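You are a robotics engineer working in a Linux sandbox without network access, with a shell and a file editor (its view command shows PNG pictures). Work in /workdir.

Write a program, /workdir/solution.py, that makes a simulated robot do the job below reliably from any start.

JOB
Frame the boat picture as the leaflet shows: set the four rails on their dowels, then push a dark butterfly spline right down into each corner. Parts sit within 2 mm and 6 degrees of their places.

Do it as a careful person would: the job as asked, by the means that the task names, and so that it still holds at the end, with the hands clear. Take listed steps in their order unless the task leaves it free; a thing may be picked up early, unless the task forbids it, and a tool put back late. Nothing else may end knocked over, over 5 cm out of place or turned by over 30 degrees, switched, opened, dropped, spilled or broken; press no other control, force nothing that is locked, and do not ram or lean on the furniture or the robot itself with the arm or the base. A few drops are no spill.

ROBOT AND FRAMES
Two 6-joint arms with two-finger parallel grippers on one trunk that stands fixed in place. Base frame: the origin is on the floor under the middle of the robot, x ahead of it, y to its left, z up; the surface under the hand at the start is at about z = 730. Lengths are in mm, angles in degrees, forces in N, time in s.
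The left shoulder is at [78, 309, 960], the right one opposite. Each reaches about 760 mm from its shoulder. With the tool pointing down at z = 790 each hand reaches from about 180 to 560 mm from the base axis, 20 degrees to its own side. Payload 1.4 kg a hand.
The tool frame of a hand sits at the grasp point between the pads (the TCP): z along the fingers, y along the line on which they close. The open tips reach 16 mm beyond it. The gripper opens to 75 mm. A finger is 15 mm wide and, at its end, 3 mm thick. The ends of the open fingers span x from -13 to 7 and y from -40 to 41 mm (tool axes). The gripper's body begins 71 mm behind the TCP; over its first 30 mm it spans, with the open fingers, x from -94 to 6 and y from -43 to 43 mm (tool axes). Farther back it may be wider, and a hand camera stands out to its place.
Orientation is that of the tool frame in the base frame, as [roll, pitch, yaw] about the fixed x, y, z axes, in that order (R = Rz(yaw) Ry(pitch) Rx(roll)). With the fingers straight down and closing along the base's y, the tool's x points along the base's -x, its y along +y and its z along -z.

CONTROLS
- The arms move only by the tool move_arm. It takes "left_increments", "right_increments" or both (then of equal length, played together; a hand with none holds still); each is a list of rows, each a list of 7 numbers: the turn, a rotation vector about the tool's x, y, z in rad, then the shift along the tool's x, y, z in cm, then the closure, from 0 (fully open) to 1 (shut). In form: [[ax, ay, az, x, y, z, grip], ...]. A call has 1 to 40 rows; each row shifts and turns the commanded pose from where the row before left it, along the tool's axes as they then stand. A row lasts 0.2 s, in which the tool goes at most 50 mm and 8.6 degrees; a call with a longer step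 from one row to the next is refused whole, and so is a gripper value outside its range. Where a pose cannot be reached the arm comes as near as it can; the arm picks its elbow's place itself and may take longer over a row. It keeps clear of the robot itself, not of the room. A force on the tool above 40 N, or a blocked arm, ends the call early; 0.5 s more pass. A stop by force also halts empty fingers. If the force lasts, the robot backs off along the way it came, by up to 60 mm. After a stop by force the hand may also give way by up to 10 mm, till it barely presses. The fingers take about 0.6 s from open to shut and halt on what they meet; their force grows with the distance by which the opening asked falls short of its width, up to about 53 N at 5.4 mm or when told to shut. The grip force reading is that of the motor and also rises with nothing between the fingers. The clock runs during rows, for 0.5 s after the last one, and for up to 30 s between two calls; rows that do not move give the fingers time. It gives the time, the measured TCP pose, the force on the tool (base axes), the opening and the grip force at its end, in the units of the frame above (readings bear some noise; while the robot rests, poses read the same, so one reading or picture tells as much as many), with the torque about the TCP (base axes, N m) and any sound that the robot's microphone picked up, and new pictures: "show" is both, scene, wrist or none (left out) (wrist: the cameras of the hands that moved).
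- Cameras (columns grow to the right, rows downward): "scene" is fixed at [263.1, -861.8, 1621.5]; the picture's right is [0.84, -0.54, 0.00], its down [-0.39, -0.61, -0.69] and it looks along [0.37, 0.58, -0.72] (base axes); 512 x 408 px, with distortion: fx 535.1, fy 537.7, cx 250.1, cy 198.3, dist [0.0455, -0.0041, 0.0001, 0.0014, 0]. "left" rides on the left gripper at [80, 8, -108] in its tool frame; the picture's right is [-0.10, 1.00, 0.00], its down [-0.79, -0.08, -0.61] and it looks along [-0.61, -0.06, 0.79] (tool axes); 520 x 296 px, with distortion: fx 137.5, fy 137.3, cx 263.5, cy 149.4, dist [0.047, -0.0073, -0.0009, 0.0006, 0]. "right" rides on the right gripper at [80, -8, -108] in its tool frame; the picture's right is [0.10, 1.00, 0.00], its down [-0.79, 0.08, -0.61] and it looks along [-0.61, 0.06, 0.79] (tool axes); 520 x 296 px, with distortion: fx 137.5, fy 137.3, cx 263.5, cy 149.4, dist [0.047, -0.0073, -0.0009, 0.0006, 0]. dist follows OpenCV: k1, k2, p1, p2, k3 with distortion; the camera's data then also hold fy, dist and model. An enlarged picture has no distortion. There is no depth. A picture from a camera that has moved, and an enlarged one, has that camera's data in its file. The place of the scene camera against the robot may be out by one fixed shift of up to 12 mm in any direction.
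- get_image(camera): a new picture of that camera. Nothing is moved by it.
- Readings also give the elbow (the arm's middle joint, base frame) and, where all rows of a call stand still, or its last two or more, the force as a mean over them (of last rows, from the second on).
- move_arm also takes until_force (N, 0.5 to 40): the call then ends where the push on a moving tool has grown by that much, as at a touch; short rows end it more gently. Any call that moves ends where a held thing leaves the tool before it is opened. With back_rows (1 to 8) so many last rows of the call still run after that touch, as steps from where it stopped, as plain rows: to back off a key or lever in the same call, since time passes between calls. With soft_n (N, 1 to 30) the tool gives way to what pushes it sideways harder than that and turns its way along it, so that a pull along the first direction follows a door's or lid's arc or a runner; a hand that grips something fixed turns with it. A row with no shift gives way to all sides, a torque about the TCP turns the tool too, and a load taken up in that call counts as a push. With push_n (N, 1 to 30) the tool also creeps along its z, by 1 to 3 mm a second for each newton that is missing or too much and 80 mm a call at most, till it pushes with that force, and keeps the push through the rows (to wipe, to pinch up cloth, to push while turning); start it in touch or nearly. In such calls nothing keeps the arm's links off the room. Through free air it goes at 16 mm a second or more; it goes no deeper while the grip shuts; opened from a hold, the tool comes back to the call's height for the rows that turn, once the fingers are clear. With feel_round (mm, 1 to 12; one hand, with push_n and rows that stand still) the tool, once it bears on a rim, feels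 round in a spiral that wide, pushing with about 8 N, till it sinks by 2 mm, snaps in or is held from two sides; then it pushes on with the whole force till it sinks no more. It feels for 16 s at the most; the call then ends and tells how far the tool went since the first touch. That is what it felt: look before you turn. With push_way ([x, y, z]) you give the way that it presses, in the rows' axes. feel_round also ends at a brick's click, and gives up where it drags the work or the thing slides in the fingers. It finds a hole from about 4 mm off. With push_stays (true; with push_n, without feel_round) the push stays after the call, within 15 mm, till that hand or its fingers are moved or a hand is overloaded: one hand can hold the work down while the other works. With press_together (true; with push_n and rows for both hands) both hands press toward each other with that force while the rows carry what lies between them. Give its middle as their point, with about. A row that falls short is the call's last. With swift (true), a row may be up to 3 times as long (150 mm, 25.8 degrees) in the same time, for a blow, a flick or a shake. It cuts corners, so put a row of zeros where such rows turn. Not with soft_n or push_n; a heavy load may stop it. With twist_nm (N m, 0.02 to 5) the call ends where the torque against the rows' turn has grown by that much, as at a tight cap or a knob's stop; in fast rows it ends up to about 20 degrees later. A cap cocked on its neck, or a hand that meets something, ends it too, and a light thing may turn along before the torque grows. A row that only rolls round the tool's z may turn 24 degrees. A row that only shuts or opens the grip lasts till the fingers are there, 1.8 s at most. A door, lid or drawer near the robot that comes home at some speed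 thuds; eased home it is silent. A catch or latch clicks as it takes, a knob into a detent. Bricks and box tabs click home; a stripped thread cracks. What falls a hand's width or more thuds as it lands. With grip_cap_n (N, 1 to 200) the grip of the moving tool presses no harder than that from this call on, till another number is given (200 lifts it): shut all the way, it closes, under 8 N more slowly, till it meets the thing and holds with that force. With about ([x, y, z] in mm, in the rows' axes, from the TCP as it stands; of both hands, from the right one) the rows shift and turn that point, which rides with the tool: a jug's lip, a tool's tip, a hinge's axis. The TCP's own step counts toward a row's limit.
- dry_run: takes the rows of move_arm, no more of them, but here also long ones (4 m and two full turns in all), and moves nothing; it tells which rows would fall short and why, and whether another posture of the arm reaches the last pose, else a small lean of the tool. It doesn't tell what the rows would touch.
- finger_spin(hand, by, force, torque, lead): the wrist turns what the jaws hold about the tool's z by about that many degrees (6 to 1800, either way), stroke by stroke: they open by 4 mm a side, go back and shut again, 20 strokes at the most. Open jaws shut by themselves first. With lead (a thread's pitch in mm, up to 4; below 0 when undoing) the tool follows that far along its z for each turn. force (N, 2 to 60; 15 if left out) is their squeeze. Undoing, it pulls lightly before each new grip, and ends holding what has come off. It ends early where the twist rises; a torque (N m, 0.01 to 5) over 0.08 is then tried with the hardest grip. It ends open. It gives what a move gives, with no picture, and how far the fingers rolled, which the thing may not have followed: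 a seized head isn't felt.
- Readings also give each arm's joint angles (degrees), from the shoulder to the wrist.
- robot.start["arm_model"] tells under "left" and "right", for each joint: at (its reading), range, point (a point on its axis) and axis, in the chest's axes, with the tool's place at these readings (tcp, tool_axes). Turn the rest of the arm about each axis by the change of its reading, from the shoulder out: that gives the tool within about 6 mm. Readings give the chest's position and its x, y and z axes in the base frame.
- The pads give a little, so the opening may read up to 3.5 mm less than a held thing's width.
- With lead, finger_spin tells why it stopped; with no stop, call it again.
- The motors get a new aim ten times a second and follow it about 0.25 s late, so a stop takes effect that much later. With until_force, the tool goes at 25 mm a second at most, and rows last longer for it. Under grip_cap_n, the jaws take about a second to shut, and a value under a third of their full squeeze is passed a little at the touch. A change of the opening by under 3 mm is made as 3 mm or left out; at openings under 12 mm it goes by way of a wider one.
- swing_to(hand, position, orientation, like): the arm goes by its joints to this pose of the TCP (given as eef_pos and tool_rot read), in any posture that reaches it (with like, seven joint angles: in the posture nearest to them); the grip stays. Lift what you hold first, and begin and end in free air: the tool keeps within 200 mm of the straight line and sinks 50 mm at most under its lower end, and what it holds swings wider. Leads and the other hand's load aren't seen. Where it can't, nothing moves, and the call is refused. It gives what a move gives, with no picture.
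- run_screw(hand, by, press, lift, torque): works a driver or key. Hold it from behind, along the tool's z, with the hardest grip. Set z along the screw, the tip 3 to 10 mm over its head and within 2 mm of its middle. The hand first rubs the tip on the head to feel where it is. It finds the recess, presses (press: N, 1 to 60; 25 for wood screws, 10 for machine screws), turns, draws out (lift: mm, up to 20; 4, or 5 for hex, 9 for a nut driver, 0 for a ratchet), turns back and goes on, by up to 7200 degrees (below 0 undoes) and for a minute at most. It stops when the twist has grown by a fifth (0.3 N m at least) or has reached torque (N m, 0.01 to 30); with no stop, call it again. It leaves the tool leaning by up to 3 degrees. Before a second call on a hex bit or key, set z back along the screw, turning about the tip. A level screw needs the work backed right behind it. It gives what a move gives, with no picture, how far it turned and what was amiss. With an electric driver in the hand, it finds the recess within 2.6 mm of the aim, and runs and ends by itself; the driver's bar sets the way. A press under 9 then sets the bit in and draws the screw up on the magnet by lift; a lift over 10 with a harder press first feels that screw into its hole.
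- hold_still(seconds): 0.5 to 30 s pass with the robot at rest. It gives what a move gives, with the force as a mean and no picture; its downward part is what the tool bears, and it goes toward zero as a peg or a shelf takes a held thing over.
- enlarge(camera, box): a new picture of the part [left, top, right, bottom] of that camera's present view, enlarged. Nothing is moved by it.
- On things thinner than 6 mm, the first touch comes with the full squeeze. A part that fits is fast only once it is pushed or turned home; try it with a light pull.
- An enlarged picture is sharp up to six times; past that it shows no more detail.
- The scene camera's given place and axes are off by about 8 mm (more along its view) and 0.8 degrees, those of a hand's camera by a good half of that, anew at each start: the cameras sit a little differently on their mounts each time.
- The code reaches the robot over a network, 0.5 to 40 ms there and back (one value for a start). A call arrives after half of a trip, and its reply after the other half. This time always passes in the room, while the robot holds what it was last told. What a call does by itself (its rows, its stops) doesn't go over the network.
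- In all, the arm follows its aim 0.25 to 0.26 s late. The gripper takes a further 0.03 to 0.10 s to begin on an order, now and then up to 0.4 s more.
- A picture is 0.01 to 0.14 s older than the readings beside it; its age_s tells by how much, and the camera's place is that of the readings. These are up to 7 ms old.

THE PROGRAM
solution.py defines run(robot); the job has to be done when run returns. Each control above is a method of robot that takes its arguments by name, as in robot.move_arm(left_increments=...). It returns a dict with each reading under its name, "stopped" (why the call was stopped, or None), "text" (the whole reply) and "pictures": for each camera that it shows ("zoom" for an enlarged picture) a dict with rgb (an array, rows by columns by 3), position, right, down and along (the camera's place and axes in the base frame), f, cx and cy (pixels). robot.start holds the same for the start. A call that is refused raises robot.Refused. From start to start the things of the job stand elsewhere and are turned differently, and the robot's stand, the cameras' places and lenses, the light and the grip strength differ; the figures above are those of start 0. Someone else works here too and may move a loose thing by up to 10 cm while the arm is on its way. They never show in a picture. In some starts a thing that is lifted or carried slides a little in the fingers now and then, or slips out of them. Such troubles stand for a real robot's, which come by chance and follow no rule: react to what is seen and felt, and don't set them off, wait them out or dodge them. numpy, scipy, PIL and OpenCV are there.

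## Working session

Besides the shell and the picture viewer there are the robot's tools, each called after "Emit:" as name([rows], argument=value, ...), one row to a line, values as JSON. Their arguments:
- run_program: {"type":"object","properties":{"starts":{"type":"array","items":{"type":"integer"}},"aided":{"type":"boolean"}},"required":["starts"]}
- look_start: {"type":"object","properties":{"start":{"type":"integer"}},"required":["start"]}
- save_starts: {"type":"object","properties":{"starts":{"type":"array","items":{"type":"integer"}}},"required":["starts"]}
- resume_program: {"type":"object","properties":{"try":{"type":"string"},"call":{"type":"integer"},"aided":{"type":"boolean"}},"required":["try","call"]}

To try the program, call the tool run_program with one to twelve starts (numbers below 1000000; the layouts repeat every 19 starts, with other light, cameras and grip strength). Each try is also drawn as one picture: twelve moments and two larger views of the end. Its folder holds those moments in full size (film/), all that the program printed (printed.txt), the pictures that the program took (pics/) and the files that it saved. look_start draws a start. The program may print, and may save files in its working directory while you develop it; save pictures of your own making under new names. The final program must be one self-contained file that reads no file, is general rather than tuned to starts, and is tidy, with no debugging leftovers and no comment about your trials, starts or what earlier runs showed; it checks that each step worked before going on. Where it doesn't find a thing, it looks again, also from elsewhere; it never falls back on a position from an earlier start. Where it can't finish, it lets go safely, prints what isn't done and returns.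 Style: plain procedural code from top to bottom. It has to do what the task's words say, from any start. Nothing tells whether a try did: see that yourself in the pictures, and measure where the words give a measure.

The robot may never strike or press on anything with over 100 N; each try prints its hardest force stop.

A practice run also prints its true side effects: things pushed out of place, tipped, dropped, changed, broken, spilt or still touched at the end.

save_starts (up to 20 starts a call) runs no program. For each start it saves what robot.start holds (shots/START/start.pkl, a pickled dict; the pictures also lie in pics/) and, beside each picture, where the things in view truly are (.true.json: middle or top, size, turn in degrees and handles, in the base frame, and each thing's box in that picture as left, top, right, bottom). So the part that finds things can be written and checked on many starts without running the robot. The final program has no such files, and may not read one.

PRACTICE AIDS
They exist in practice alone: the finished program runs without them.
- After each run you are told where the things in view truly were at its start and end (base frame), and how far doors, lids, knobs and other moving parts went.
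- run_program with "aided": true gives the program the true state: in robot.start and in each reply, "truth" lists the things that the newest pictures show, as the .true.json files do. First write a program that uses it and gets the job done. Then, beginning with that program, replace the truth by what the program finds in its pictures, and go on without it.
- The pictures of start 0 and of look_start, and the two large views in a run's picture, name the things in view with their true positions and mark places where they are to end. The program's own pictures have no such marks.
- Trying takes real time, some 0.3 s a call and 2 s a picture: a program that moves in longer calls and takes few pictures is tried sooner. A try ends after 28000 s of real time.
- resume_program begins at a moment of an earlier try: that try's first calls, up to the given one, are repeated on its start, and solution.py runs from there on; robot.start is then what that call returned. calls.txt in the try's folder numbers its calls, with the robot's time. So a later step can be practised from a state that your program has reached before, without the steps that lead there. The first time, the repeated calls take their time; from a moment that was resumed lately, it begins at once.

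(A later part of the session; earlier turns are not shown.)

View /workdir/runs/042_start377/film.png

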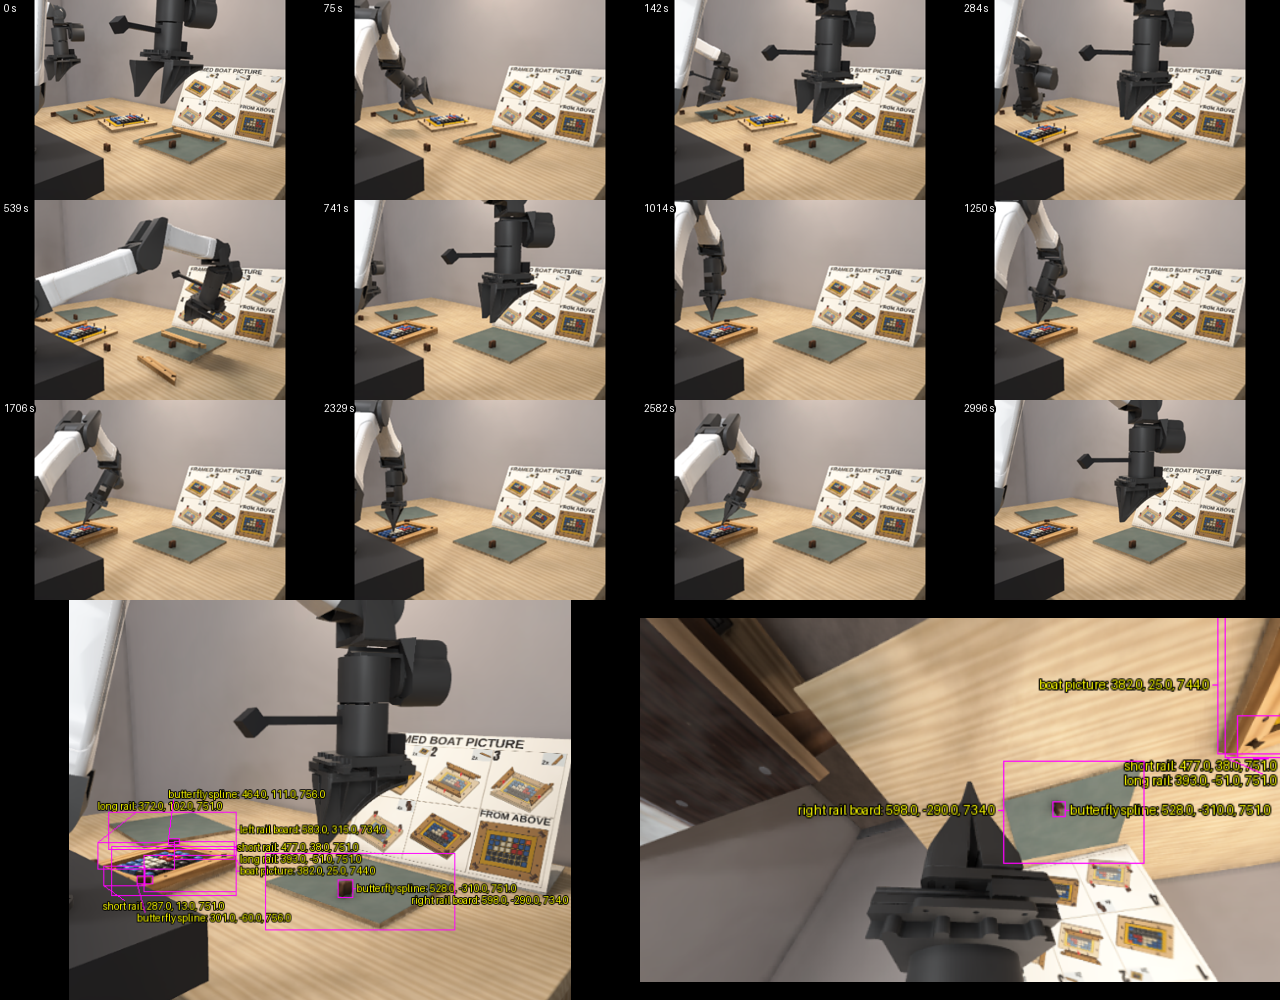

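```bash
cd /workdir && sed -n 1010,1520p solution.py
```

```text
    return (TABLE - 9 < box_corners(kind, T)[:, 2].min() < TABLE + 36 and (kind == "spline" or tilt(T[:3, 0]) > 55)
            and distances(T[:3, 3], raised(W.picture, -20), (*np.add(BASE, 3), 23)) > 0)


def brown_blobs(view, z, leeway=0):
    """Patches with the colour and size of a spline: their places on the level z and their outlines."""
    scale = view.f / np.linalg.norm(cast(view, np.array(view.covered.shape[::-1]) / 2, z) - view.T[:3, 3])
    disc = cv2.getStructuringElement(cv2.MORPH_ELLIPSE, (2 * int(scale) + 1,) * 2)
    mask = cv2.morphologyEx(colours(view, leeway).brown.astype(np.uint8), cv2.MORPH_CLOSE, disc)
    blobs = []
    for outline in cv2.findContours(cv2.morphologyEx(mask, cv2.MORPH_OPEN, disc),
                                    cv2.RETR_EXTERNAL, cv2.CHAIN_APPROX_NONE)[0]:
        outline = outline[:, 0]
        point = cast(view, outline.mean(0), z)
        ray = apply(inv(view.T), point)
        area = (cv2.contourArea(outline) + len(outline) / 2) * (ray[2] / view.f) ** 2 * unit(ray)[2]
        if 140 < area < 1000 and tilt(point - view.T[:3, 3]) < 60:
            blobs.append(SimpleNamespace(point=point, outline=outline))
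    return blobs


def outline_poses(view, blob, near, turns, count):
    """The poses, among the given turns, at which a spline's outline best matches a blob's."""
    eye = view.T[:3, 3]
    ray = cast(view, blob.outline.mean(0), eye[2] - 100) - eye
    centre = eye + unit(ray) * np.linalg.norm(near - eye)
    across = unit(np.cross(ray, view.T[:3, 0]))
    ways = COMPASS @ np.array([across, np.cross(unit(ray), across)])
    rays = np.c_[(blob.outline - view.centre) / view.f, np.ones(len(blob.outline))] @ view.T[:3, :3].T
    distance = np.linalg.norm(centre - eye)
    extent = (rays / (rays @ unit(ray))[:, None] @ ways.T).max(0) * distance + 0.3 * distance / view.f
    corners = (SPLINE_CORNERS @ turns.transpose(0, 2, 1)).astype(np.float32)
    corners /= 1 + (corners @ unit(ray).astype(np.float32))[..., None] / distance
    model = (corners @ ways.T.astype(np.float32)).max(1)
    centring = np.eye(len(ways)) - ways @ ways.T * 2 / len(ways)
    zoom = ((model @ centring) @ extent + 1000) / (((model @ centring) ** 2).sum(1) + 1000)
    misfit = abs((extent - zoom[:, None] * model) @ centring).mean(1) + 4 * abs(zoom - 1)
    poses = []
    for index in np.argsort(misfit)[:300]:
        if all(abs((T[:3, :3] * turns[index]).sum(0)).min() < 0.97 for T in poses):
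            aside = (extent - zoom[index] * model[index]) @ ways * 2 / len(ways)
            poses.append(pose(turns[index], eye + (centre + aside - eye) / zoom[index]))
            if len(poses) == count:
                break
    return poses


def spline_fits(view, near, turns, count, blockers):
    """Fits of a spline to the brown patch nearest to a point, first to its core, then to its wider outline."""
    for leeway in (0, 0.08):
        blob = min(brown_blobs(view, near[2], leeway), key=lambda blob: np.linalg.norm(blob.point - near), default=None)
        if blob is not None and np.linalg.norm(blob.point - near) < 22:
            for T in outline_poses(view, blob, near, turns, count):
                yield fit([view], EDGES["spline"], T, 0.9, (5, 5, 5, 4, 4, 4), blockers)


def straightened(kind, T):
    """A loose part's pose without the small tilts that come from the fit alone."""
    if kind in RAILS:
        level = unit(np.cross((0, 0, 1), T[:3, 0]))
        if abs(T[2, 1]) > 0.13:
            return T
        return pose(np.array([T[:3, 0], level, np.cross(T[:3, 0], level)]).T, T[:3, 3])
    axis = abs(T[2, :3]).argmax()
    return T if tilt(T[:3, axis]) > 8 else pose(lined_up(T[:3, :3], axis, (0, 0, 1)), T[:3, 3])


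def seated_parts():
    return [(kind, W.picture @ SLOTS[kind][index]) for kind, index in W.seated]


def overlap(part, kind, T):
    """Whether a part that was found is the one at a pose."""
    along, across, _ = abs(rz(-bearing(T[:, 0])) @ (part.T - T)[:3, 3])
    if kind == "spline" or part.kind == "spline":
        return kind == part.kind and math.hypot(along, across) < 14
    return along < 110 and across < 14 and abs(T[:3, 0] @ part.T[:3, 0]) > 0.9


def on_the_table(point, ground):
    """Whether a point is on the arms' part of the table. Toward its ends, ground must show all round it."""
    return (point[0] > STAND_FRONT + 30 and beyond_base(nearer_hand(point), point) < 610
            and (abs(point[1]) < 490 or share_on(ground, point[:2] + 32 * COMPASS) > 0.76))


def take_stock(view, point, radius, on_picture=False):
    """Enter what a wide view shows: bare wood, boards, loose rails and, with a score of 0, patches that
    may be splines. From afar, red keys look like splines and dowels like holes, so these count only if asked for."""
    if W.held:
        fill_hull(view.covered, project(view, box_corners(W.held.kind, view.tool @ W.held.in_hand, 4)))
    masks, eye = colours(view), view.T[:3, 3]
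    rows, columns = np.ogrid[:MAP_SHAPE[0], :MAP_SHAPE[1]]
    steep = np.hypot(MAP_CORNER[0] + MAP_CELL * columns - eye[0],
                     MAP_CORNER[1] + MAP_CELL * rows - eye[1]) < 1.3 * (eye[2] - TABLE)
    W.surface[steep & (on_map(view, masks.wood, TABLE) > 0.6)] = WOOD
    W.surface[steep & (on_map(view, masks.green, TABLE + BOARD_HEIGHT) > 0.6)] = GREEN
    found = rails_in(view, point, radius, on_picture)
    explained = W.mistakes + [part.T[:3, 3] for part in loose("spline")]
    explained += [raised(T, 7)[:3, 3] for kind, T in seated_parts() if kind == "spline"]
    ground = on_map(view, masks.wood | masks.green, TABLE + BOARD_HEIGHT / 2)
    for blob in brown_blobs(view, TABLE + 17):
        pixel = blob.outline.mean(0)
        local = abs(apply(inv(W.picture), cast(view, pixel, TABLE + BASE_HEIGHT + KEY_TOP)))
        if (on_the_table(blob.point, ground) and (on_picture or (local[:2] > np.add(KEY_BLOCK, 4)).any())
                and all(np.linalg.norm(cast(view, pixel, place[2]) - place) > 15 for place in explained)):
            found.append(SimpleNamespace(kind="spline", T=pose(None, blob.point), score=0, attempts=0))
    for part in found:
        same = [known for known in W.parts if overlap(part, known.kind, known.T)]
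        if (not any(overlap(part, *seated) for seated in seated_parts())
                and all(part.score > known.score for known in same)):
            W.parts = [known for known in W.parts if not overlap(part, known.kind, known.T)] + [part]


def beyond_base(hand, point):
    return np.linalg.norm(flat(point - arm_base(hand)))


def find_boards():
    """The two green boards, from the map of surfaces."""
    def stencil(local):
        return 2.0 * (local < BOARD_HALF).all(2) - (local < BOARD_HALF + 16).all(2)

    left = (MAP_CORNER[1] + MAP_CELL * np.arange(MAP_SHAPE[0]))[:, None] > 0
    matches = [best_match(W.surface * half, stencil, 200, range(0, 90, 3), TABLE + BOARD_HEIGHT / 2)
               for half in (left, ~left)]
    W.boards = [T for match, T in matches if match > 3000]


def look_around(hand, point, way=0, on_picture=False):
    point = np.array([point[0], point[1], TABLE])
    distance, *angle = WAYS_TO_LOOK[way % len(WAYS_TO_LOOK)]
    if look_at(hand, point, distance, *angle):
        take_stock(snap(hand, square(point, 0.56 * distance)), point, 260, on_picture)


def loose(kind):
    return [part for part in W.parts if part.kind == kind and part.score]


def open_slots(kind):
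    return [index for index in range(len(SLOTS[kind])) if (kind, index) not in W.seated]


def lacking():
    return [kind for kind in KINDS if len(loose(kind)) < len(open_slots(kind))]


def close_views(hand, kind, T, margin=12):
    """Sharp pictures of a spline, or of each half of a rail."""
    if kind == "spline":
        return [snap(hand, box_corners(kind, T, margin))]
    half = HALF_SIZE[kind][0] / 2
    return [snap(hand, apply(T, prism_corners(rectangle(half - 12, 14 + margin, (sign * half, 0)), -7, 7)))
            for sign in (1, -1)]


def part_fits(views, part, anew, others):
    """Fits of a loose part, first from its last pose, then from poses near that or from its outline."""
    if part.kind in RAILS:
        for along, across in itertools.product((0, 4, -4), (0, 3, -3, 6, -6)):
            shift = rz(bearing(part.T[:, 0])) @ (along, across, 0)
            yield fit(views, EDGES[part.kind], shifted(part.T, shift), 3.5, blockers=others)
        return
    for reach in (1.2, 3) if part.score else ():
        yield fit(views, EDGES[part.kind], part.T, reach, blockers=others)
    for turns in [(UPRIGHT, 2), (ANY_WAY_UP, 8)] if anew else [(part.T[None, :3, :3], 1)]:
        yield from spline_fits(views[0], part.T[:3, 3], *turns, others)


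def right_way_round(views, kind, result, blockers):
    """A part's fit or, if it is better, that of a rail turned end for end; only the mitres tell these apart."""
    if kind in RAILS:
        turned = fit(views, EDGES[kind], result.T @ pose(rz(180)), 2.4, blockers=blockers)
        return turned if turned.score > result.score + 0.03 else result
    return result


def refit(hand, part, anew=False):
    """Measure a loose part from where the hand is."""
    views = close_views(hand, part.kind, part.T)
    others = blocking([(known.kind, known.T) for known in W.parts if known is not part and known.score]
                      + seated_parts())
    best = first_good((result for result in part_fits(views, part, anew, others) if rests(part.kind, result.T)), 0.9)
    best = best and right_way_round(views, part.kind, best, others)
    if best is None or best.score < 0.72 or best.hits < 70:
        return False
    part.T, part.score = straightened(part.kind, best.T), best.score
    W.parts = [known for known in W.parts if known is part or not overlap(part, known.kind, known.T)]
    return True


def forget(part):
    W.parts = [known for known in W.parts if known is not part]


def examine(part):
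    """Take a close look at a part. If it isn't there, look round for it."""
    point = part.T[:3, 3]
    hand = nearer_hand(point)
    for choice in (0, W.surveys):
        if look_at(hand, point, 230 if part.kind in RAILS else 190, choice) and refit(hand, part, anew=True):
            return True
    forget(part)
    W.mistakes.append(point)
    look_around(hand, point)
    find_boards()
    return False


def examine_patches():
    """Look closely at the brown patches until all splines are accounted for."""
    for _ in range(10):
        patches = [part for part in W.parts if not part.score]
        if not patches or "spline" not in lacking():
            return
        examine(min(patches, key=lambda part: (on_the_picture(part), -part.T[1, 3])))


def on_the_picture(part):
    return distances(part.T[:3, 3], W.picture, BASE) < 10


def search_near(point, way=0):
    """Look for parts that are lacking round a point."""
    if lacking():
        look_around(nearer_hand(point), point, way, on_picture=True)
        examine_patches()


def survey():
    """Look over the whole table; each survey does so from other angles."""
    way, W.surveys, W.mistakes = W.surveys, W.surveys + 1, []
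    for hand in sorted(HANDS, key=lambda hand: apart(aimed_pose(hand), rest_pose(hand))[0], reverse=True):
        for x, y in ((330, 110), (480, 140), (640, 170), (650, 300), (640, 430), (480, 400), (330, 380)):
            look_around(hand, (x, y * SIDE[hand]), way)
    find_boards()
    examine_patches()
    for board in W.boards:
        if lacking():
            look_around(nearer_hand(board[:3, 3]), board[:2, 3] + (60, 0), way)
            examine_patches()
    if way:
        search_near(W.picture[:3, 3], way - 1)


# ---------------------------------------------------------------- planning

# The finger's solid, slice by slice: z, its back edge, its front edge and its thickness.
FINGER_SLICES = [(16, 3, 4.5, 3), (14, -3.5, 4.5, 3.3), (12, -10.4, 4.5, 3.6), (8, -13.5, 4.6, 4.3),
                 (3, -17.7, 4.7, 5.1), (-4, -23.5, 5, 6.2), (-13, -31, 5.1, 7.8), (-25, -41, 5.3, 13),
                 (-40, -53, 5.5, 19), (-60, -68, 5.5, 27)]
FINGER_POINTS = np.array([(x, y, z) for z, back, front, thickness in FINGER_SLICES
                          for x in np.linspace(back, front, 6) for y in (0, thickness)])
BODY_POINTS = np.array([(x, y, -68) for x in np.linspace(-94, 6, 6) for y in np.linspace(-48, 48, 5)]
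                       + list(itertools.product((64, 96), (-24, 0, 24), (-92, -124))), float)
STAND = (pose(None, (STAND_FRONT - 100, 0, TABLE + 130)), (100, 700, 42))
HOVER = 42
TRAIL = 220      # towed by a dowel, the picture swings in behind it like a cart of this length


def obstacles(*without):
    """Boxes, as pose and half size, for all that is known to stand on the table, and for the robot's stand."""
    boxes = [STAND, (W.picture, (*MAT, MAT_TOP)), (raised(W.picture, -10), (*BASE, 10)),
             (W.picture, (*KEY_BLOCK, KEY_TOP))]
    boxes += [(W.picture @ pose(None, (*centre, 0)), (3, 3, DOWEL_TOP)) for centre in DOWELS]
    boxes += [(T, (BOARD_HALF, BOARD_HALF, BOARD_HEIGHT / 2)) for T in W.boards]
    boxes += [(T, HALF_SIZE[kind]) for kind, T in seated_parts()]
    return boxes + [part_box(part) for part in W.parts if not any(part is left_out for left_out in without)]


def part_box(part):
    return part.T, HALF_SIZE[part.kind] if part.score else (13, 13, 16)


def ground_box(part):
    """The rectangle that a part covers, seen from above."""
    return pose(rz(bearing(part.T[:, 0])), part.T[:3, 3]), HALF_SIZE[part.kind][:2] if part.kind in RAILS else (12, 12)


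def distances(points, T, half):
    """How far points are from a box; below zero inside it."""
    beyond = abs((points - T[:3, 3]) @ T[:3, :3])[..., :len(half)] - half
    return np.linalg.norm(np.maximum(beyond, 0), axis=-1) + np.minimum(beyond.max(-1), 0)


def clearance(tool, width, boxes):
    """The least distance of a hand from the table and the boxes."""
    points = apply(tool, np.vstack([finger(FINGER_POINTS, 1, width), finger(FINGER_POINTS, -1, width), BODY_POINTS]))
    near = [box for box in boxes if distances(tool[:3, 3], *box) < 170]
    return min([points[:, 2].min() - TABLE] + [distances(points, *box).min() for box in near])


def within_reach(hand, tool, spare=2):
    """Whether the hand can take a pose and hover over it, with so many degrees to spare in its joints."""
    above = raised(tool, HOVER)
    return slack(hand, tool) > spare and slack(hand, above) > spare - 3 and clearance(above, 30, [STAND]) > -8


def tips_at(R, pitch, width, point):
    """The tool pose whose pads lie on either side of a point, with the lowest fingertip at its height."""
    T = pose(R, point - R @ (-2.5 + 0.07 * pitch, 0, 12))
    tips = apply(T, np.vstack([finger(FINGER_OUTLINE[1:4], sign, width) for sign in (1, -1)]))
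    return raised(T, point[2] - tips[:, 2].min())


def grips(part):
    """Ways to hold a loose part, the plainest first; if it proves hard to take, also more askew
    and in a shuffled order. An exact one is fit for putting the part in."""
    T, rail = part.T, part.kind in RAILS
    if rail:
        reach = HALF_SIZE[part.kind][0] - 42
        leans = (0, 3, -3, 6, -6, 10, -10) + (20, -20, 32, -32) * (part.attempts > 4)
        ways = itertools.product((1, 2), (0, 8, 16, 24, 32, -8, -16, -24), leans,
                                 (0, 12, -12, 24, -24, 45, -45, reach, -reach))
    else:
        ways = itertools.product(range(3), sorted((*range(-36, 37, 6), 39), key=abs), (0, 4, -4), (0,))
    found = []
    for (axis, pitch, lean, along), sign in itertools.product(ways, (1, -1)):
        closing, width = sign * T[:3, axis], 2 * HALF_SIZE[part.kind][axis]
        slope = math.degrees(math.asin(np.clip(closing[2], -1, 1)))
        if abs(slope) > (46 if rail else 30) or abs(lean) > 10 and abs(lean - slope) > abs(slope):
            continue
        height = HALF_SIZE[part.kind][3 - axis] if rail else np.ptp(apply(T, SPLINE_CORNERS)[:, 2]) / 2
        R = pointing_down(bearing(closing) + 90, pitch, lean - slope)
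        point = apply(T, (along, 0, 0)) + (0, 0, max(3.7 - height, height - 12) - 0.07 * abs(lean) * rail)
        cost = 0.25 * abs(pitch) * (1 + (pitch < 0)) + 1.5 * abs(lean) + 0.2 * abs(along) + 10 * (axis - rail)
        found.append(SimpleNamespace(
            hold=inv(T) @ tips_at(R, pitch, width, point), axis=axis, width=width,
            cost=cost + W.dice.uniform(0, 4 * np.clip(part.attempts - 3, 0, 5)),
            exact=abs(lean) <= 4 and abs(along) < 25 and axis == rail and (not rail or -1 < pitch < 20)))
    return sorted(found, key=lambda grip: grip.cost)


def squeezed(in_hand, axis):
    """A part's pose in the hand once the pads have centred it and squared it up."""
    return pose(lined_up(in_hand[:3, :3], axis, (0, 1, 0)), in_hand[:3, 3] * (1, 0, 1))


def sunk(part):
    """By how much a part seems to lie below its ground, which shows the arm's error in height there."""
    on_board = any(distances(part.T[:3, 3], board, (BOARD_HALF - 8,) * 2) < 0 for board in W.boards)
    return max(TABLE + BOARD_HEIGHT * on_board - corners_of(part.kind, part.T)[:, 2].min(), 0)


def usable_grips(hand, part):
    """The grips that the hand can take, each with the widest opening that there is room for.
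    If the part proves hard to take, the fingers may graze what stands beside it."""
    boxes, error, room = obstacles(part), sunk(part), np.clip(5 - 0.6 * part.attempts, -3, 1.5)
    for grip in grips(part):
        tool = part.T @ grip.hold
        if within_reach(hand, tool):
            grip.opening = next((grip.width + extra for extra in (16, 10) if all(
                clearance(raised(tool, error), width, boxes) > room
                for width in (grip.width, grip.width + extra))), None)
            if grip.opening:
                grip.in_hand = squeezed(inv(grip.hold), grip.axis)
                yield grip


def turned_ways(kind, T):
    """The poses at which a part looks as it does at T."""
    turns = (np.eye(3), rz(180), rx(180), ry(180)) if kind == "spline" else (np.eye(3),)
    return [T @ pose(R) for R in turns]


def share_of_slots(hand, kind):
    """The open slots that fall to a hand: as many as it has parts for, and those most to its side."""
    def lead(index):
        point = apply(W.picture, SLOTS[kind][index][:3, 3])
        return beyond_base(hand, point) - beyond_base(other(hand), point)

    others = sum(nearer_hand(part.T[:3, 3]) != hand for part in loose(kind))
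    return sorted(open_slots(kind), key=lead)[:max(1, len(open_slots(kind)) - others)]


def way_in(hand, kind, in_hand, width, margin):
    """The index of the slot that suits a held part best, and the part's pose in the hand as it goes in."""
    found = []
    for index, turned in itertools.product(share_of_slots(hand, kind), turned_ways(kind, in_hand)):
        tool = W.picture @ SLOTS[kind][index] @ inv(turned)
        if (tool[2, 2] < -0.78 and within_reach(hand, tool, 5 * margin - 1)
                and clearance(raised(tool, 7 if kind == "spline" else 1), width + 7, obstacles()) > 2 * margin - 1.7):
            found.append((slack(hand, tool), index, turned))
    return max(found, key=lambda entry: entry[0])[1:] if found else None


def grip_for_slot(hand, part):
    """A grip with which a part can go straight into its slot."""
    return next((grip for grip in usable_grips(hand, part)
                 if grip.exact and way_in(hand, part.kind, grip.in_hand, grip.width, margin=1)), None)


def footprint(kind, T, margin):
    x, y, z = HALF_SIZE[kind] + margin
    return apply(T, ring(rectangle(x, y), -z + margin, 8, trim=0)[:, :3])


def free_places(hand, kind, part=None):
    """Poses for a part on level ground near an arm, well away from all else, the handiest first."""
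    found = []
    crowd = [part_box(known) for known in W.parts if known is not part] + [(W.picture, np.add(BASE, 25))]
    for x, y, yaw in itertools.product(range(260, 560, 20), range(150, 450, 25), (0, 25, -25)):
        point = np.array([x, y * SIDE[hand], TABLE + HALF_SIZE[kind][2]])
        T = pose(rz(bearing(point - arm_base(hand)) + 90 + yaw), point)
        rim = footprint(kind, T, 10)
        on_board = any(distances(rim, board, (BOARD_HALF,) * 2).max() < 0 for board in W.boards)
        on_table = (share_on(W.surface, footprint(kind, T, 40)) > 0.9 and rim[:, 0].min() > STAND_FRONT + 40
                    and all(distances(rim, board, (BOARD_HALF,) * 2).min() > 6 for board in W.boards))
        room = min(distances(np.vstack([rim, point]), *box).min() for box in crowd)
        if (on_board or on_table) and room > 20 and beyond_base(hand, point) < 480:
            towpath = max(250 - abs(rim[:, 1]).min(), 0) * on_table
            cost = 0.2 * abs(beyond_base(hand, point) - 330) + 0.4 * abs(yaw) + max(60 - room, 0) + towpath
            found.append((cost, raised(T, BOARD_HEIGHT * on_board)))
    return [T for _, T in sorted(found, key=lambda entry: entry[0])]


def way_down(hand, kind, in_hand, width, places, part=None):
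    """The tool pose that sets a held part down at one of the places, as nearly the right way up as the hand
    can turn it, so that it tips the rest of the way. Also gives the part's tilt there."""
    boxes, up = obstacles(part), in_hand[:3, 2]
    if kind in RAILS:
        pitch, most_roll, spins = -math.atan(in_hand[2, 0] / in_hand[0, 0]), 40, (0, 180)
    else:
        up = up * (-np.sign(up[2]) or 1)
        pitch, most_roll, spins = math.atan2(-up[0], -up[2]), 15, (0, 180, 90, 270)
    pitch, roll = np.degrees([pitch, math.atan2(up[1], math.hypot(up[0], up[2]))])
    for place, spin in itertools.product(places[:25], spins):
        R = pointing_down(bearing(place[:, 0]) + spin, np.clip(pitch, -36, 39), np.clip(roll, -most_roll, most_roll))
        tool = pose(R, place[:3, 3] - R @ in_hand[:3, 3])
        tool = raised(tool, place[2, 3] - HALF_SIZE[kind][2] - corners_of(kind, tool @ in_hand)[:, 2].min())
        if within_reach(hand, tool, 4) and clearance(tool, width + 12, boxes) > 1:
            return tool, tilt(R @ up)
    return None


def grip_for_setting_aside(hand, part):
    """A grip with which a part can be set down elsewhere, the right way up if possible."""
    places, best = free_places(hand, part.kind, part), (math.inf, None)
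    for grip in usable_grips(hand, part):
        if grip.cost > best[0]:
            break
        way = way_down(hand, part.kind, grip.in_hand, grip.width, places, part)
        if way and grip.cost + 3 * way[1] < best[0]:
            best = (grip.cost + 3 * way[1], grip)
    return best[1]


def hooks(hand, rail):
    """A pose of the shut fingers, leaning outward, that hooks behind a far rail; and the way to pull.
    A rail that has tipped over a board's edge climbs back only if it is pulled by its upper end."""
    outward = unit(flat(rail.T[:3, 3] - arm_base(hand)))
    across = unit(np.cross((0, 0, 1), rail.T[:3, 0]))
    away, boxes, found = across * np.sign(across @ outward), obstacles(rail), []
    corner = max(rectangle(14, 7), key=lambda corner: (away + (0, 0, 1)) @ rail.T[:3, 1:3] @ corner)
    best_place, error = 72 * np.sign(rail.T[2, 0]) * (tilt(rail.T[:3, 2]) > 2.5), sunk(rail)
    for along, lean, pitch, flip in itertools.product(range(-72, 73, 8), range(15, 46, 3), (0, -12, 12, 24), (1, -1)):
        edge = apply(rail.T, (along, *corner))
        low = max(edge[2] - 9.5, TABLE + BOARD_HEIGHT + 3.5 - error)
        behind = 8 + (edge[2] - low) * math.tan(math.radians(lean + 9))
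        tool = tips_at(pointing_down(bearing(away) + 90 * flip, pitch, -lean * flip), pitch, 0,
                       flat(edge) + away * behind + (0, 0, low))
        if edge[2] - low > 3.5 and within_reach(hand, tool, 1):
            found.append((0.5 * abs(along - best_place) + lean + 0.3 * abs(pitch) - 2 * (edge[2] - low)
                          + 0.1 * abs(motor_angles(hand, tool)[5]), tool))
    return next(((tool, -unit(away + outward)) for _, tool in sorted(found, key=lambda entry: entry[0])
                 if clearance(raised(tool, error), 0, boxes) > 1.5), None)


def in_the_way(rail, shift, room):
    """The parts that a rail would come too near if it slid by a shift."""
    swept = np.vstack([footprint(rail.kind, shifted(rail.T, s * shift), 0) for s in np.linspace(0.3, 1, 4)])
    return [part for part in W.parts if part is not rail and distances(swept, *ground_box(part)).min() < room]


def awkwardness(centres, yaws):
    """By how many mm the open slots would be too far from their arms, or too near the stand,
    with the picture at each of these places."""
    c, s, worst = np.cos(yaws)[:, None], np.sin(yaws)[:, None], np.full(len(yaws), -50.0)
    for kind in KINDS:
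        if open_slots(kind):
            u, v = np.array([SLOTS[kind][index][:2, 3] for index in open_slots(kind)]).T
            x, y = centres[:, :1] + c * u - s * v, centres[:, 1:2] + s * u + c * v
            left, right = (np.hypot(x - arm_base(hand)[0], y - arm_base(hand)[1]) for hand in HANDS)
            sides = [nearer_hand(part.T[:3, 3]) for part in loose(kind)]
            share = np.clip(len(u) // 2, min(sides.count("left"), len(u)), max(len(u) - sides.count("right"), 0))
            far = np.where((left - right).argsort(1).argsort(1) < share, left, right) - 490
            worst = np.maximum(worst, np.maximum(far, STAND_FRONT + 100 - x).max(1))
    return worst


def present_awkwardness():
    return awkwardness(W.picture[None, :2, 3], np.radians([bearing(W.picture[:, 0])]))[0]


def towing_holds():
    """For each hand, the best hold on each free dowel and each seated rail: hand, hold in the
    picture's frame, the handle's place there and its width. After misses, the hand's turn is varied."""
    handles = [(np.r_[centre, 4.2], 6, None) for centre in DOWELS
               if all(distances(apply(W.picture, (*centre, 7)), T, HALF_SIZE[kind]) > 0 for kind, T in seated_parts())]
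    handles += [(SLOTS[kind][index][:3, 3] - (0, 0, 2.5), 28, SLOTS[kind][index])
                for kind, index in W.seated if kind in RAILS]
    for hand, (handle, width, slot) in itertools.product(HANDS, handles):
        point = apply(W.picture, handle)
        boxes = [box for box in obstacles() if distances(point + (0, 0, 3), *box) > 0]
        yaws = ([bearing(point - arm_base(hand)) + 180 + turn for turn in (0, 25, -25, 50, -50)] if slot is None
                else [bearing((W.picture @ slot)[:, 0]) + turn for turn in (0, 180)])
        for pitch, yaw in itertools.product((*range(0, 43, 6), 46), np.roll(yaws, -(W.missed_tows // 2))):
            tool = tips_at(pointing_down(yaw, pitch), pitch, width, point)
            if within_reach(hand, tool, 4) and clearance(tool, width + 14, boxes) > 1:
                yield SimpleNamespace(hand=hand, hold=inv(W.picture) @ tool, handle=handle, width=width, pitch=pitch)
                break
```

```bash
cd /workdir && sed -n 1520,2011p solution.py
```

```text
                break


def plan_towing():
    """The straight pull that brings the picture best within reach; after misses, other holds get their chance."""
    best, yaw = None, math.radians(bearing(W.picture[:, 0]))
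    outline = ring(rectangle(*BASE), 0, 16, trim=0)
    outline = outline[:, 0] + 1j * outline[:, 1]
    for hold in towing_holds():
        start, handle = apply(W.picture, hold.handle), complex(*hold.handle[:2])
        ends = np.array([complex(x, y) for x in range(270, 480, 12) for y in range(-216, 217, 12)])
        pulls = ends - complex(*start[:2])
        askew = np.angle(handle * np.exp(1j * yaw) * pulls.conj())
        keep = (abs(askew) < 1.7) & (abs(pulls) > 10) & (abs(ends - complex(*arm_base(hold.hand)[:2])) < 480)
        if not keep.any():
            continue
        pulls, askew, share = pulls[keep, None], askew[keep, None], np.linspace(0, 1, 10)
        trail = TRAIL if hold.width < 10 else math.inf
        yaws = yaw - askew + 2 * np.arctan(np.tan(askew / 2) * np.exp(-abs(pulls) * share / trail))
        centres = complex(*start[:2]) + pulls * share - handle * np.exp(1j * yaws)
        rims = centres[..., None] + outline * np.exp(1j * yaws)[..., None]
        rims = np.stack([rims.real, rims.imag, 0 * rims.real], -1)
        awkward = awkwardness(np.c_[centres[:, -1].real, centres[:, -1].imag], yaws[:, -1])
        cost = awkward + 0.03 * abs(pulls[:, 0]) + 0.15 * hold.pitch + 3 * abs(askew[:, 0])
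        cost += W.dice.uniform(0, 20 * (W.missed_tows // 2))
        for board in W.boards:
            gaps = distances(rims, board, (BOARD_HALF,) * 2).min(2)
            cost += 2.5 * np.maximum(np.minimum(gaps[:, 0], 12) - gaps.min(1), 0)
        struck = np.zeros((len(pulls), len(W.parts)), bool)
        for number, part in enumerate(W.parts):
            gaps = distances(rims, *ground_box(part)).min(2)
            struck[:, number] = gaps.min(1) < np.minimum(gaps[:, 0] - 1, 18)
            cost += struck[:, number] * (40 if part.kind in RAILS else 5)
        index = cost.argmin()
        if best is None or cost[index] < best.cost:
            best = SimpleNamespace(**vars(hold), cost=cost[index], gain=present_awkwardness() - awkward[index],
                                   pull=np.r_[pulls[index].real, pulls[index].imag, 0],
                                   struck=list(itertools.compress(W.parts, struck[index])))
    return best


# ---------------------------------------------------------------- handling

MITRE_ROOM = 0.45     # a short rail goes in this far outward, to clear the long rails' ends


def grasp(hand, goal, width):
    """Lower the open fingers round a thing and shut them. True if they hold something of its width."""
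    if not (settle(hand, raised(goal, 17), 1.5) and settle(hand, goal, 1)):
        return False
    set_opening(hand, 0)
    return width - 6 < opening(hand) < width + 4


def let_go(hand, width):
    """Open the fingers and draw them up along their pads, so as not to lift what leans on them."""
    set_opening(hand, width)
    W.held, closing = None, aimed_pose(hand)[:3, 1]
    push(hand, HOVER * unit((0, 0, 1) - closing[2] * closing))


def tow_picture(plan):
    """Pull the picture some way toward where both arms can work on it, after clearing its way."""
    if plan.struck:
        clear_one_of(plan.struck)
        return
    hand, W.tows, W.missed_tows = plan.hand, W.tows + 1, W.missed_tows + 1
    set_opening(hand, plan.width + 14)
    if travel(hand, raised(W.picture @ plan.hold, HOVER)) and see_picture(hand):
        goal = W.picture @ plan.hold
        pull = plan.pull * min(1, (150 - 2 * plan.pitch) / np.linalg.norm(plan.pull))
        while np.linalg.norm(pull) > 10 and (clearance(shifted(goal, pull), plan.width, [STAND]) < 0
                                             or not within_reach(hand, shifted(goal, pull), 0)):
            pull *= 0.9
        if grasp(hand, goal, plan.width):
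            slide(hand, pull)
            W.picture = shifted(W.picture, flat((tool_pose(hand) - goal)[:3, 3]))
            W.place, W.missed_tows = W.place + 1, 0
        let_go(hand, plan.width + 14)
    find_picture(hand)
    look_around(hand, W.picture[:3, 3] - (110, 0, 0))


def measure_grip(views):
    """Fit the held part, which may have slid in the fingers. False if it isn't seen."""
    held, tool = W.held, views[0].tool
    rail = held.kind in RAILS
    guesses = (tool @ pose(ry(turn), (along, 0, down)) @ held.in_hand for along, down, turn in itertools.product(
        (0, -7, 7, -14, 14) if rail else (0, -3, 3), (0, 4), (0, -10, 10, -22, 22)))
    best = first_good(itertools.chain(
        [fit(views, EDGES[held.kind], tool @ held.in_hand, 2.5 if rail else 1.5, (9, 9, 9, 2, 5, 5))],
        (fit(views, EDGES[held.kind], guess, 4 if rail else 2) for guess in guesses)))
    if best.score > 0.65:
        held.in_hand = inv(tool) @ best.T
    return best.score > 0.65


def sits_still(views):
    """Whether the held part is as it was in the fingers. Against a dark pocket a spline's
    distance can't be told, so only a change across the line of sight counts."""
    if W.held.kind in RAILS:
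        return measure_grip(views)
    expected = views[0].tool @ W.held.in_hand
    result = fit(views, EDGES["spline"], expected, 1.5, (1, 1, 1, 2, 5, 5))
    aside = np.cross((result.T - expected)[:3, 3], unit((expected - views[0].T)[:3, 3]))
    return result.score > 0.62 and np.linalg.norm(aside) < 0.6


def holding(hand):
    """Whether a part is still in the hand; if it has slipped out, remember where."""
    if W.held and opening(hand) < 4:
        print(f"A {NAMES[W.held.kind]} slipped out of the {hand} hand.")
        T = tool_pose(hand) @ W.held.in_hand
        W.held, W.fallen, W.fallen_along = None, T[:3, 3], T[:3, 0]
    return W.held is not None


def held_views(hand, margin):
    return close_views(hand, W.held.kind, tool_pose(hand) @ W.held.in_hand, margin)


def pick_up(hand, part, grip):
    """Take a loose part with a grip and lift it. True if it is in the hand."""
    set_opening(hand, grip.opening)
    planned = part.T
    if not (travel(hand, raised(part.T @ grip.hold, HOVER)) and refit(hand, part)):
        return False
    goal = pose(rz(bearing((part.T @ grip.hold)[:, 1]) - bearing((planned @ grip.hold)[:, 1])) @ planned[:3, :3],
                part.T[:3, 3]) @ grip.hold
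    distance, angle = apart(part.T, planned)
    if distance > 12 or angle > 40 or slack(hand, goal) < -3:
        return False
    if not grasp(hand, goal, grip.width):
        let_go(hand, grip.opening)
        return False
    forget(part)
    W.held = SimpleNamespace(hand=hand, kind=part.kind, in_hand=squeezed(inv(tool_pose(hand)) @ part.T, grip.axis),
                             width=grip.width, origin=goal, attempts=part.attempts)
    lift(hand, HOVER + 10)
    if holding(hand):
        measure_grip(held_views(hand, 10))
    return holding(hand)


def set_down(hand):
    """Put the held part down on a free place, or else back where it was. False if it slipped out."""
    held, blocked = W.held, []
    for attempt in range(7):
        places = [T for T in free_places(hand, held.kind) if all(apart(T, tried)[0] > 40 for tried in blocked)]
        way = way_down(hand, held.kind, held.in_hand, held.width, places)
        goal = way[0] if way else held.origin
        there = apart(aimed_pose(hand), raised(goal, HOVER))[0] < 15
        arrived = travel(hand, raised(goal, HOVER))
        if not holding(hand):
            return False
        if not arrived:
            continue
        if not there and attempt < 3:
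            point = (goal @ held.in_hand)[:3, 3]
            measure_grip(held_views(hand, 10))
            take_stock(snap(hand, square(point, 130)), point, 130)
            continue
        if settle(hand, raised(goal, 10), 1.5) and settle(hand, raised(goal, 1), 1.5):
            lift(hand, -2.5)
        if (tool_pose(hand) - goal)[2, 3] < 5 or attempt == 6:
            break
        blocked.append(goal @ held.in_hand)
        lift(hand, HOVER)
    if not holding(hand):
        return False
    T = tool_pose(hand) @ held.in_hand
    if held.kind in RAILS and tilt(T[:3, 2]) > 30:
        W.fallen = T[:3, 3]
    else:
        W.parts.append(SimpleNamespace(kind=held.kind, T=straightened(held.kind, T), score=0.5, attempts=held.attempts))
    let_go(hand, held.width + 12)
    return True


def misplacement(kind, T, slot):
    """How far a part's holes, or the corners of its foot, are beside and above their places in a slot."""
    probes = np.array([(sign * HOLE_AT.get(kind, 10), 0, -HALF_SIZE[kind][2]) for sign in (1, -1)])
    off = apply(inv(slot) @ T, probes) - probes
    return np.linalg.norm(off[:, :2], axis=1).max(), off[:, 2].min(), off[:, 2].max()


def line_up(hand, slot):
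    """Steer the held part by sight as it sinks toward its slot; going one way only keeps the joints'
    friction steady. Gives the slot's pose once the part hangs right over it, or None."""
    low = (tool_pose(hand) @ W.held.in_hand - W.picture @ slot)[2, 3]
    for step in range(18):
        if low < DOWEL_TOP + 1.5:
            lift(hand, 13)
            low += 11
        height = low - max(2.2, 0.55 * (low - 17))
        if not (nudge(hand, raised(W.picture @ slot, height) @ inv(W.held.in_hand)) and holding(hand)):
            return None
        views = held_views(hand, 30)
        result = sits_still(views) and first_good(fit_picture(views, W.picture, reach) for reach in (5, 2.4))
        if not result:
            return None
        level = rz(bearing(result.T[:, 0]))
        W.picture = pose(level, apply(result.T, slot[:3, 3]) - level @ slot[:3, 3])
        beside, low, _ = misplacement(W.held.kind, views[0].tool @ W.held.in_hand, W.picture @ slot)
        if beside < 0.65 + 0.03 * step and low < 21.5:
            return W.picture @ slot
    return None


def lower_into(hand, target):
    """Let the lined-up part down into its slot. False if it stands on the rim instead."""
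    def height():
        return (tool_pose(hand) @ W.held.in_hand - target)[2, 3]

    tips = apply(tool_pose(hand), FINGER_OUTLINE)[:, 2].min() - height() - W.picture[2, 3]
    end = max(DOWEL_TOP + 1.5 - tips, 0) if W.held.kind == "spline" else -0.5
    for goal in (9, 8, end, end, end):
        strained = (aimed_pose(hand) - tool_pose(hand))[2, 3] < -6.5 or W.now[hand + "_contact_force"][2] > 27
        if height() > goal + 1.5 and not strained and not lift(hand, max(goal - height(), -10), 2):
            return False
        if goal == 8 and height() > 11.5:
            return False
    return height() < max(end + 3, 6)


def put_in(hand):
    """Put the held part into a slot. Gives the slot's index, or None with the part perhaps still held."""
    kind = W.held.kind
    for _ in range(7):
        way = holding(hand) and way_in(hand, kind, W.held.in_hand, W.held.width, margin=0)
        if not way:
            return None
        index, W.held.in_hand = way
        slot = SLOTS[kind][index] @ pose(None, (0, MITRE_ROOM * (kind == "short"), 0))
        if not (travel(hand, raised(W.picture @ slot, HOVER) @ inv(W.held.in_hand)) and holding(hand)):
            continue
        if not see_picture(hand):
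            find_picture(hand)
            continue
        if not measure_grip(held_views(hand, 10)):
            continue
        target = line_up(hand, slot)
        if target is not None and lower_into(hand, target) or not holding(hand):
            let_go(hand, 2 * HALF_SIZE[kind][int(kind in RAILS)] + 7)
            return index
        lift(hand, 25)
    return None


def inspect(hand, kind, index):
    """Measure a part in its slot from where the hand is: its pose and its misplacement, or None."""
    views = close_views(hand, kind, W.picture @ SLOTS[kind][index], 30)
    picture = first_good(fit_picture(views, W.picture, reach) for reach in (5, 2.4))
    if picture is None:
        return None
    slot = picture.T @ SLOTS[kind][index]
    blockers = blocking([(other_kind, picture.T @ SLOTS[other_kind][at])
                         for other_kind, at in W.seated - {(kind, index)}])
    best = first_good((fit(views, EDGES[kind], raised(slot, height), 2.4 if kind in RAILS else 1.5, (9, 9, 9, 2, 5, 5),
                           blockers) for height in (0, 3, 7, 11, 14)), 0.9)
    best = right_way_round(views, kind, best, blockers)
    if kind == "spline":      # its distance shows less well than that it stands in line with its pocket
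        ray = unit((best.T - views[0].T)[:3, 3])
        best.T = shifted(best.T, ray * np.clip(flat((slot - best.T)[:3, 3]) @ ray / (1.02 - ray[2] ** 2), -7, 7))
    return (best.T, *misplacement(kind, best.T, slot)) if best.score > 0.6 else None


def press(hand, kind, index, proud, newtons):
    """Push a part that stands proud of its slot straight down with the shut fingertips. True if it took the force."""
    slot, options = W.picture @ SLOTS[kind][index], []
    top = raised(slot, HALF_SIZE[kind][2] + proud)[:3, 3]
    for pitch, turn in itertools.product(range(-24, 25, 8), range(0, 360, 30)):
        tool = tips_at(pointing_down(bearing(slot[:, 1]) + turn, pitch), pitch, 0, top)
        if within_reach(hand, tool, 4) and clearance(tool, 0, [STAND]) > 0:
            options.append((abs(pitch + 6) + 40 * bool(turn % 180) + 0.1 * apart(tool, aimed_pose(hand))[1], tool))
    if not options:
        return False
    hold = inv(W.picture) @ min(options, key=lambda entry: entry[0])[1]
    set_opening(hand, 0)
    if not (travel(hand, raised(W.picture @ hold, 30)) and see_picture(hand)):
        return False
    goal, force = W.picture @ hold, 0
    if settle(hand, raised(goal, 12), 2) and settle(hand, raised(goal, 4), 1.5):
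        idle = W.now[hand + "_contact_force"][2]
        for _ in range(3 + int(newtons / 3 + proud / 2)):
            aside = flat((goal - tool_pose(hand))[:3, 3])
            if force > newtons or not push(hand, 0.4 * aside - (0, 0, 3), 1.5):
                break
            force = W.now[hand + "_contact_force"][2] - idle
    lift(hand, HOVER + 10)
    return force > newtons


def confirm(hand, kind, index, looking=True):
    """Check that a part sits right down in its slot; looking tells whether the hand is over it already.
    A spline is pushed home first, and so is a rail that stands proud, harder each time.
    A part that still doesn't sit is a loose one again."""
    last, pushes = None, 0
    W.seated.add((kind, index))
    for attempt in range(5):
        if attempt or not looking:
            look_at(hand, apply(W.picture, SLOTS[kind][index][:3, 3]), 200, attempt - looking, slant=32)
        found = inspect(hand, kind, index) if see_picture(hand) or find_picture(hand) else None
        if found is None:
            continue
        last, beside, low, high = found
        if beside < 1.8 and high < 1.5 and (kind in RAILS or (kind, index) in W.pushed):
            return True
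        if beside < 2.5 and low < 12.5 and attempt < 4 and press(hand, kind, index, max(low, 0), 16 + 4 * pushes):
            W.pushed.add((kind, index))
            pushes += 1
    W.seated.discard((kind, index))
    W.pushed.discard((kind, index))
    if last is None:
        W.fallen = apply(W.picture, SLOTS[kind][index][:3, 3])
    else:
        W.parts.append(SimpleNamespace(kind=kind, T=last, score=0.5, attempts=0))
    return False


def rake(hand, rail):
    """Pull a rail that is beyond grasping toward the arm, after clearing its way."""
    hook = hooks(hand, rail)
    if hook is None:
        return False
    tool, way = hook
    length = np.clip(beyond_base(hand, rail.T[:3, 3]) - 525, 30, 100)
    while length > 25 and in_the_way(rail, way * length, 19):
        length -= 4
    blockers = in_the_way(rail, way * length, 19)
    if blockers:
        return clear_one_of(blockers)
    set_opening(hand, 0)
    planned = rail.T
    if not (travel(hand, raised(tool, HOVER)) and refit(hand, rail)) or apart(rail.T, planned)[0] > 10:
        return False
    goal = shifted(tool, (rail.T - planned)[:3, 3])
    if settle(hand, raised(goal, 16), 1.5) and settle(hand, goal, 1.2):
        slide(hand, way * (length + 8))
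        push(hand, -5 * way)
    lift(hand, HOVER)
    forget(rail)
    look_around(hand, planned[:3, 3] + way * length)
    find_boards()
    return True


def hand_for(part):
    """The hand on a part's side; the hands take turns at a stubborn part that both can reach."""
    hand = nearer_hand(part.T[:3, 3])
    if part.attempts > 2 and part.attempts % 2 and beyond_base(other(hand), part.T[:3, 3]) < 560:
        return other(hand)
    return hand


def clear_away(part):
    """Move a part to a free place near its arm, standing as it should."""
    hand = hand_for(part)
    grip = grip_for_setting_aside(hand, part)
    if grip is not None:
        return pick_up(hand, part, grip) and set_down(hand)
    if part.kind in RAILS and beyond_base(hand, part.T[:3, 3]) > 525:
        return rake(hand, part)
    neighbours = [known for known in W.parts if known is not part and distances(part.T[:3, 3], *part_box(known)) < 60]
    for known in neighbours:
        grip = examine(known) and grip_for_setting_aside(hand, known)
        if grip:
            return pick_up(hand, known, grip) and set_down(hand)
    return False


def clear_one_of(parts):
    part = min(parts, key=lambda part: part.attempts)
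    part.attempts += 1
    return examine(part) and clear_away(part)


def work_on(part, due):
    """Put a loose part in if it is due and can go straight there; else bring it to where it can."""
    part.attempts += 1
    if not examine(part):
        return
    hand = hand_for(part)
    for index in open_slots(part.kind):
        offs = [misplacement(part.kind, T, W.picture @ SLOTS[part.kind][index]) for T in turned_ways(part.kind, part.T)]
        if any(beside < 2.5 and high < 4 for beside, _, high in offs):
            forget(part)
            confirm(hand, part.kind, index, looking=False)
            return
    grip = grip_for_slot(hand, part) if due else None
    if grip is None:
        clear_away(part)
    elif pick_up(hand, part, grip):
        index = put_in(hand)
        if index is not None:
            confirm(hand, part.kind, index)
        elif holding(hand):
            set_down(hand)


# ---------------------------------------------------------------- the job

def start_up(robot):
    W.__dict__.clear()
    W.robot, W.now = robot, robot.start
    W.chest = np.array(robot.start["chest position"], float)
    W.picture, W.sightings, W.place, W.misfit = None, [], 0, 0
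    W.tows, W.missed_tows = 0, 0
    W.parts, W.seated, W.pushed, W.held = [], set(), set(), None
    W.fallen, W.fallen_along = None, np.zeros(3)
    W.boards, W.mistakes, W.surveys, W.surface = [], [], 0, np.zeros(MAP_SHAPE, np.float32)
    W.errors, W.unseat, W.aim, W.closure, W.mount, W.wood = {}, {}, {}, {}, {}, {}
    W.straightest = dict.fromkeys(HANDS, STRAIGHTEST)
    W.dice = np.random.default_rng(0)
    for hand in HANDS:
        set_errors(hand, np.zeros(11))
        W.aim[hand], W.closure[hand] = read_pose(hand), 0.0
        W.mount[hand] = inv(read_pose(hand)) @ camera_pose(robot.start["pictures"][hand])


def calibrate():
    if not all(calibrate_camera(hand) for hand in HANDS):
        print("The hand cameras could not be calibrated.")
        return False
    for hand in HANDS:
        if not find_picture(hand, sight_picture):
            print("The boat picture was not found.")
            return False
        calibrate_arm(hand, 6)
    return True


def bring_picture_near(stuck):
    """Tow the picture if that helps. False if it stays where it is."""
    tolerance = -50 if stuck else 27 if W.seated else 15
    plan = plan_towing() if present_awkwardness() > tolerance and W.tows < 16 else None
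    if plan is None or plan.gain < 6:
        return False
    tow_picture(plan)
    return True


def all_sit():
    """Look once more at each part in its slot."""
    def middle(slot):
        return apply(W.picture, SLOTS[slot[0]][slot[1]][:3, 3])

    return all(confirm(nearer_hand(middle(slot)), *slot, looking=False)
               for slot in sorted(W.seated, key=lambda slot: middle(slot)[1]))


def assemble():
    """Work through the leaflet's order: long rails, short rails, splines."""
    calibrated_near = False
    for _ in range(70):
        due = next((kind for kind in KINDS if open_slots(kind)), None)
        if due is None:
            if all_sit():
                return
        elif W.fallen is not None:
            point, W.fallen = W.fallen, None
            for way in range(5):
                search_near(point, way)
        elif not loose(due) or (lacking() and W.surveys < 2):
            if W.surveys > 7:
                return
            survey()
        else:
            strays = [part for part in W.parts if part.score and on_the_picture(part) and part.attempts < 8]
            part = min(strays or loose(due), key=lambda part: (part.attempts // 4, -part.T[1, 3]))
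            if not strays and bring_picture_near(stuck=part.attempts > 4):
                continue
            if not calibrated_near:
                calibrated_near = True
                for hand in HANDS:
                    calibrate_arm(hand, 4)
            work_on(part, part.kind == due)


def run(robot):
    start_up(robot)
    try:
        if calibrate():
            assemble()
    except Exception as error:
        print(f"The work ended early: {error!r}")
    if W.held and holding(W.held.hand):
        set_down(W.held.hand)
    for hand in HANDS:
        stow(hand)
    missing = [f"{len(open_slots(kind))} {NAMES[kind]}(s)" for kind in KINDS if open_slots(kind)]
    print("Not in place: " + ", ".join(missing) + "." if missing else "The picture is framed.")
```

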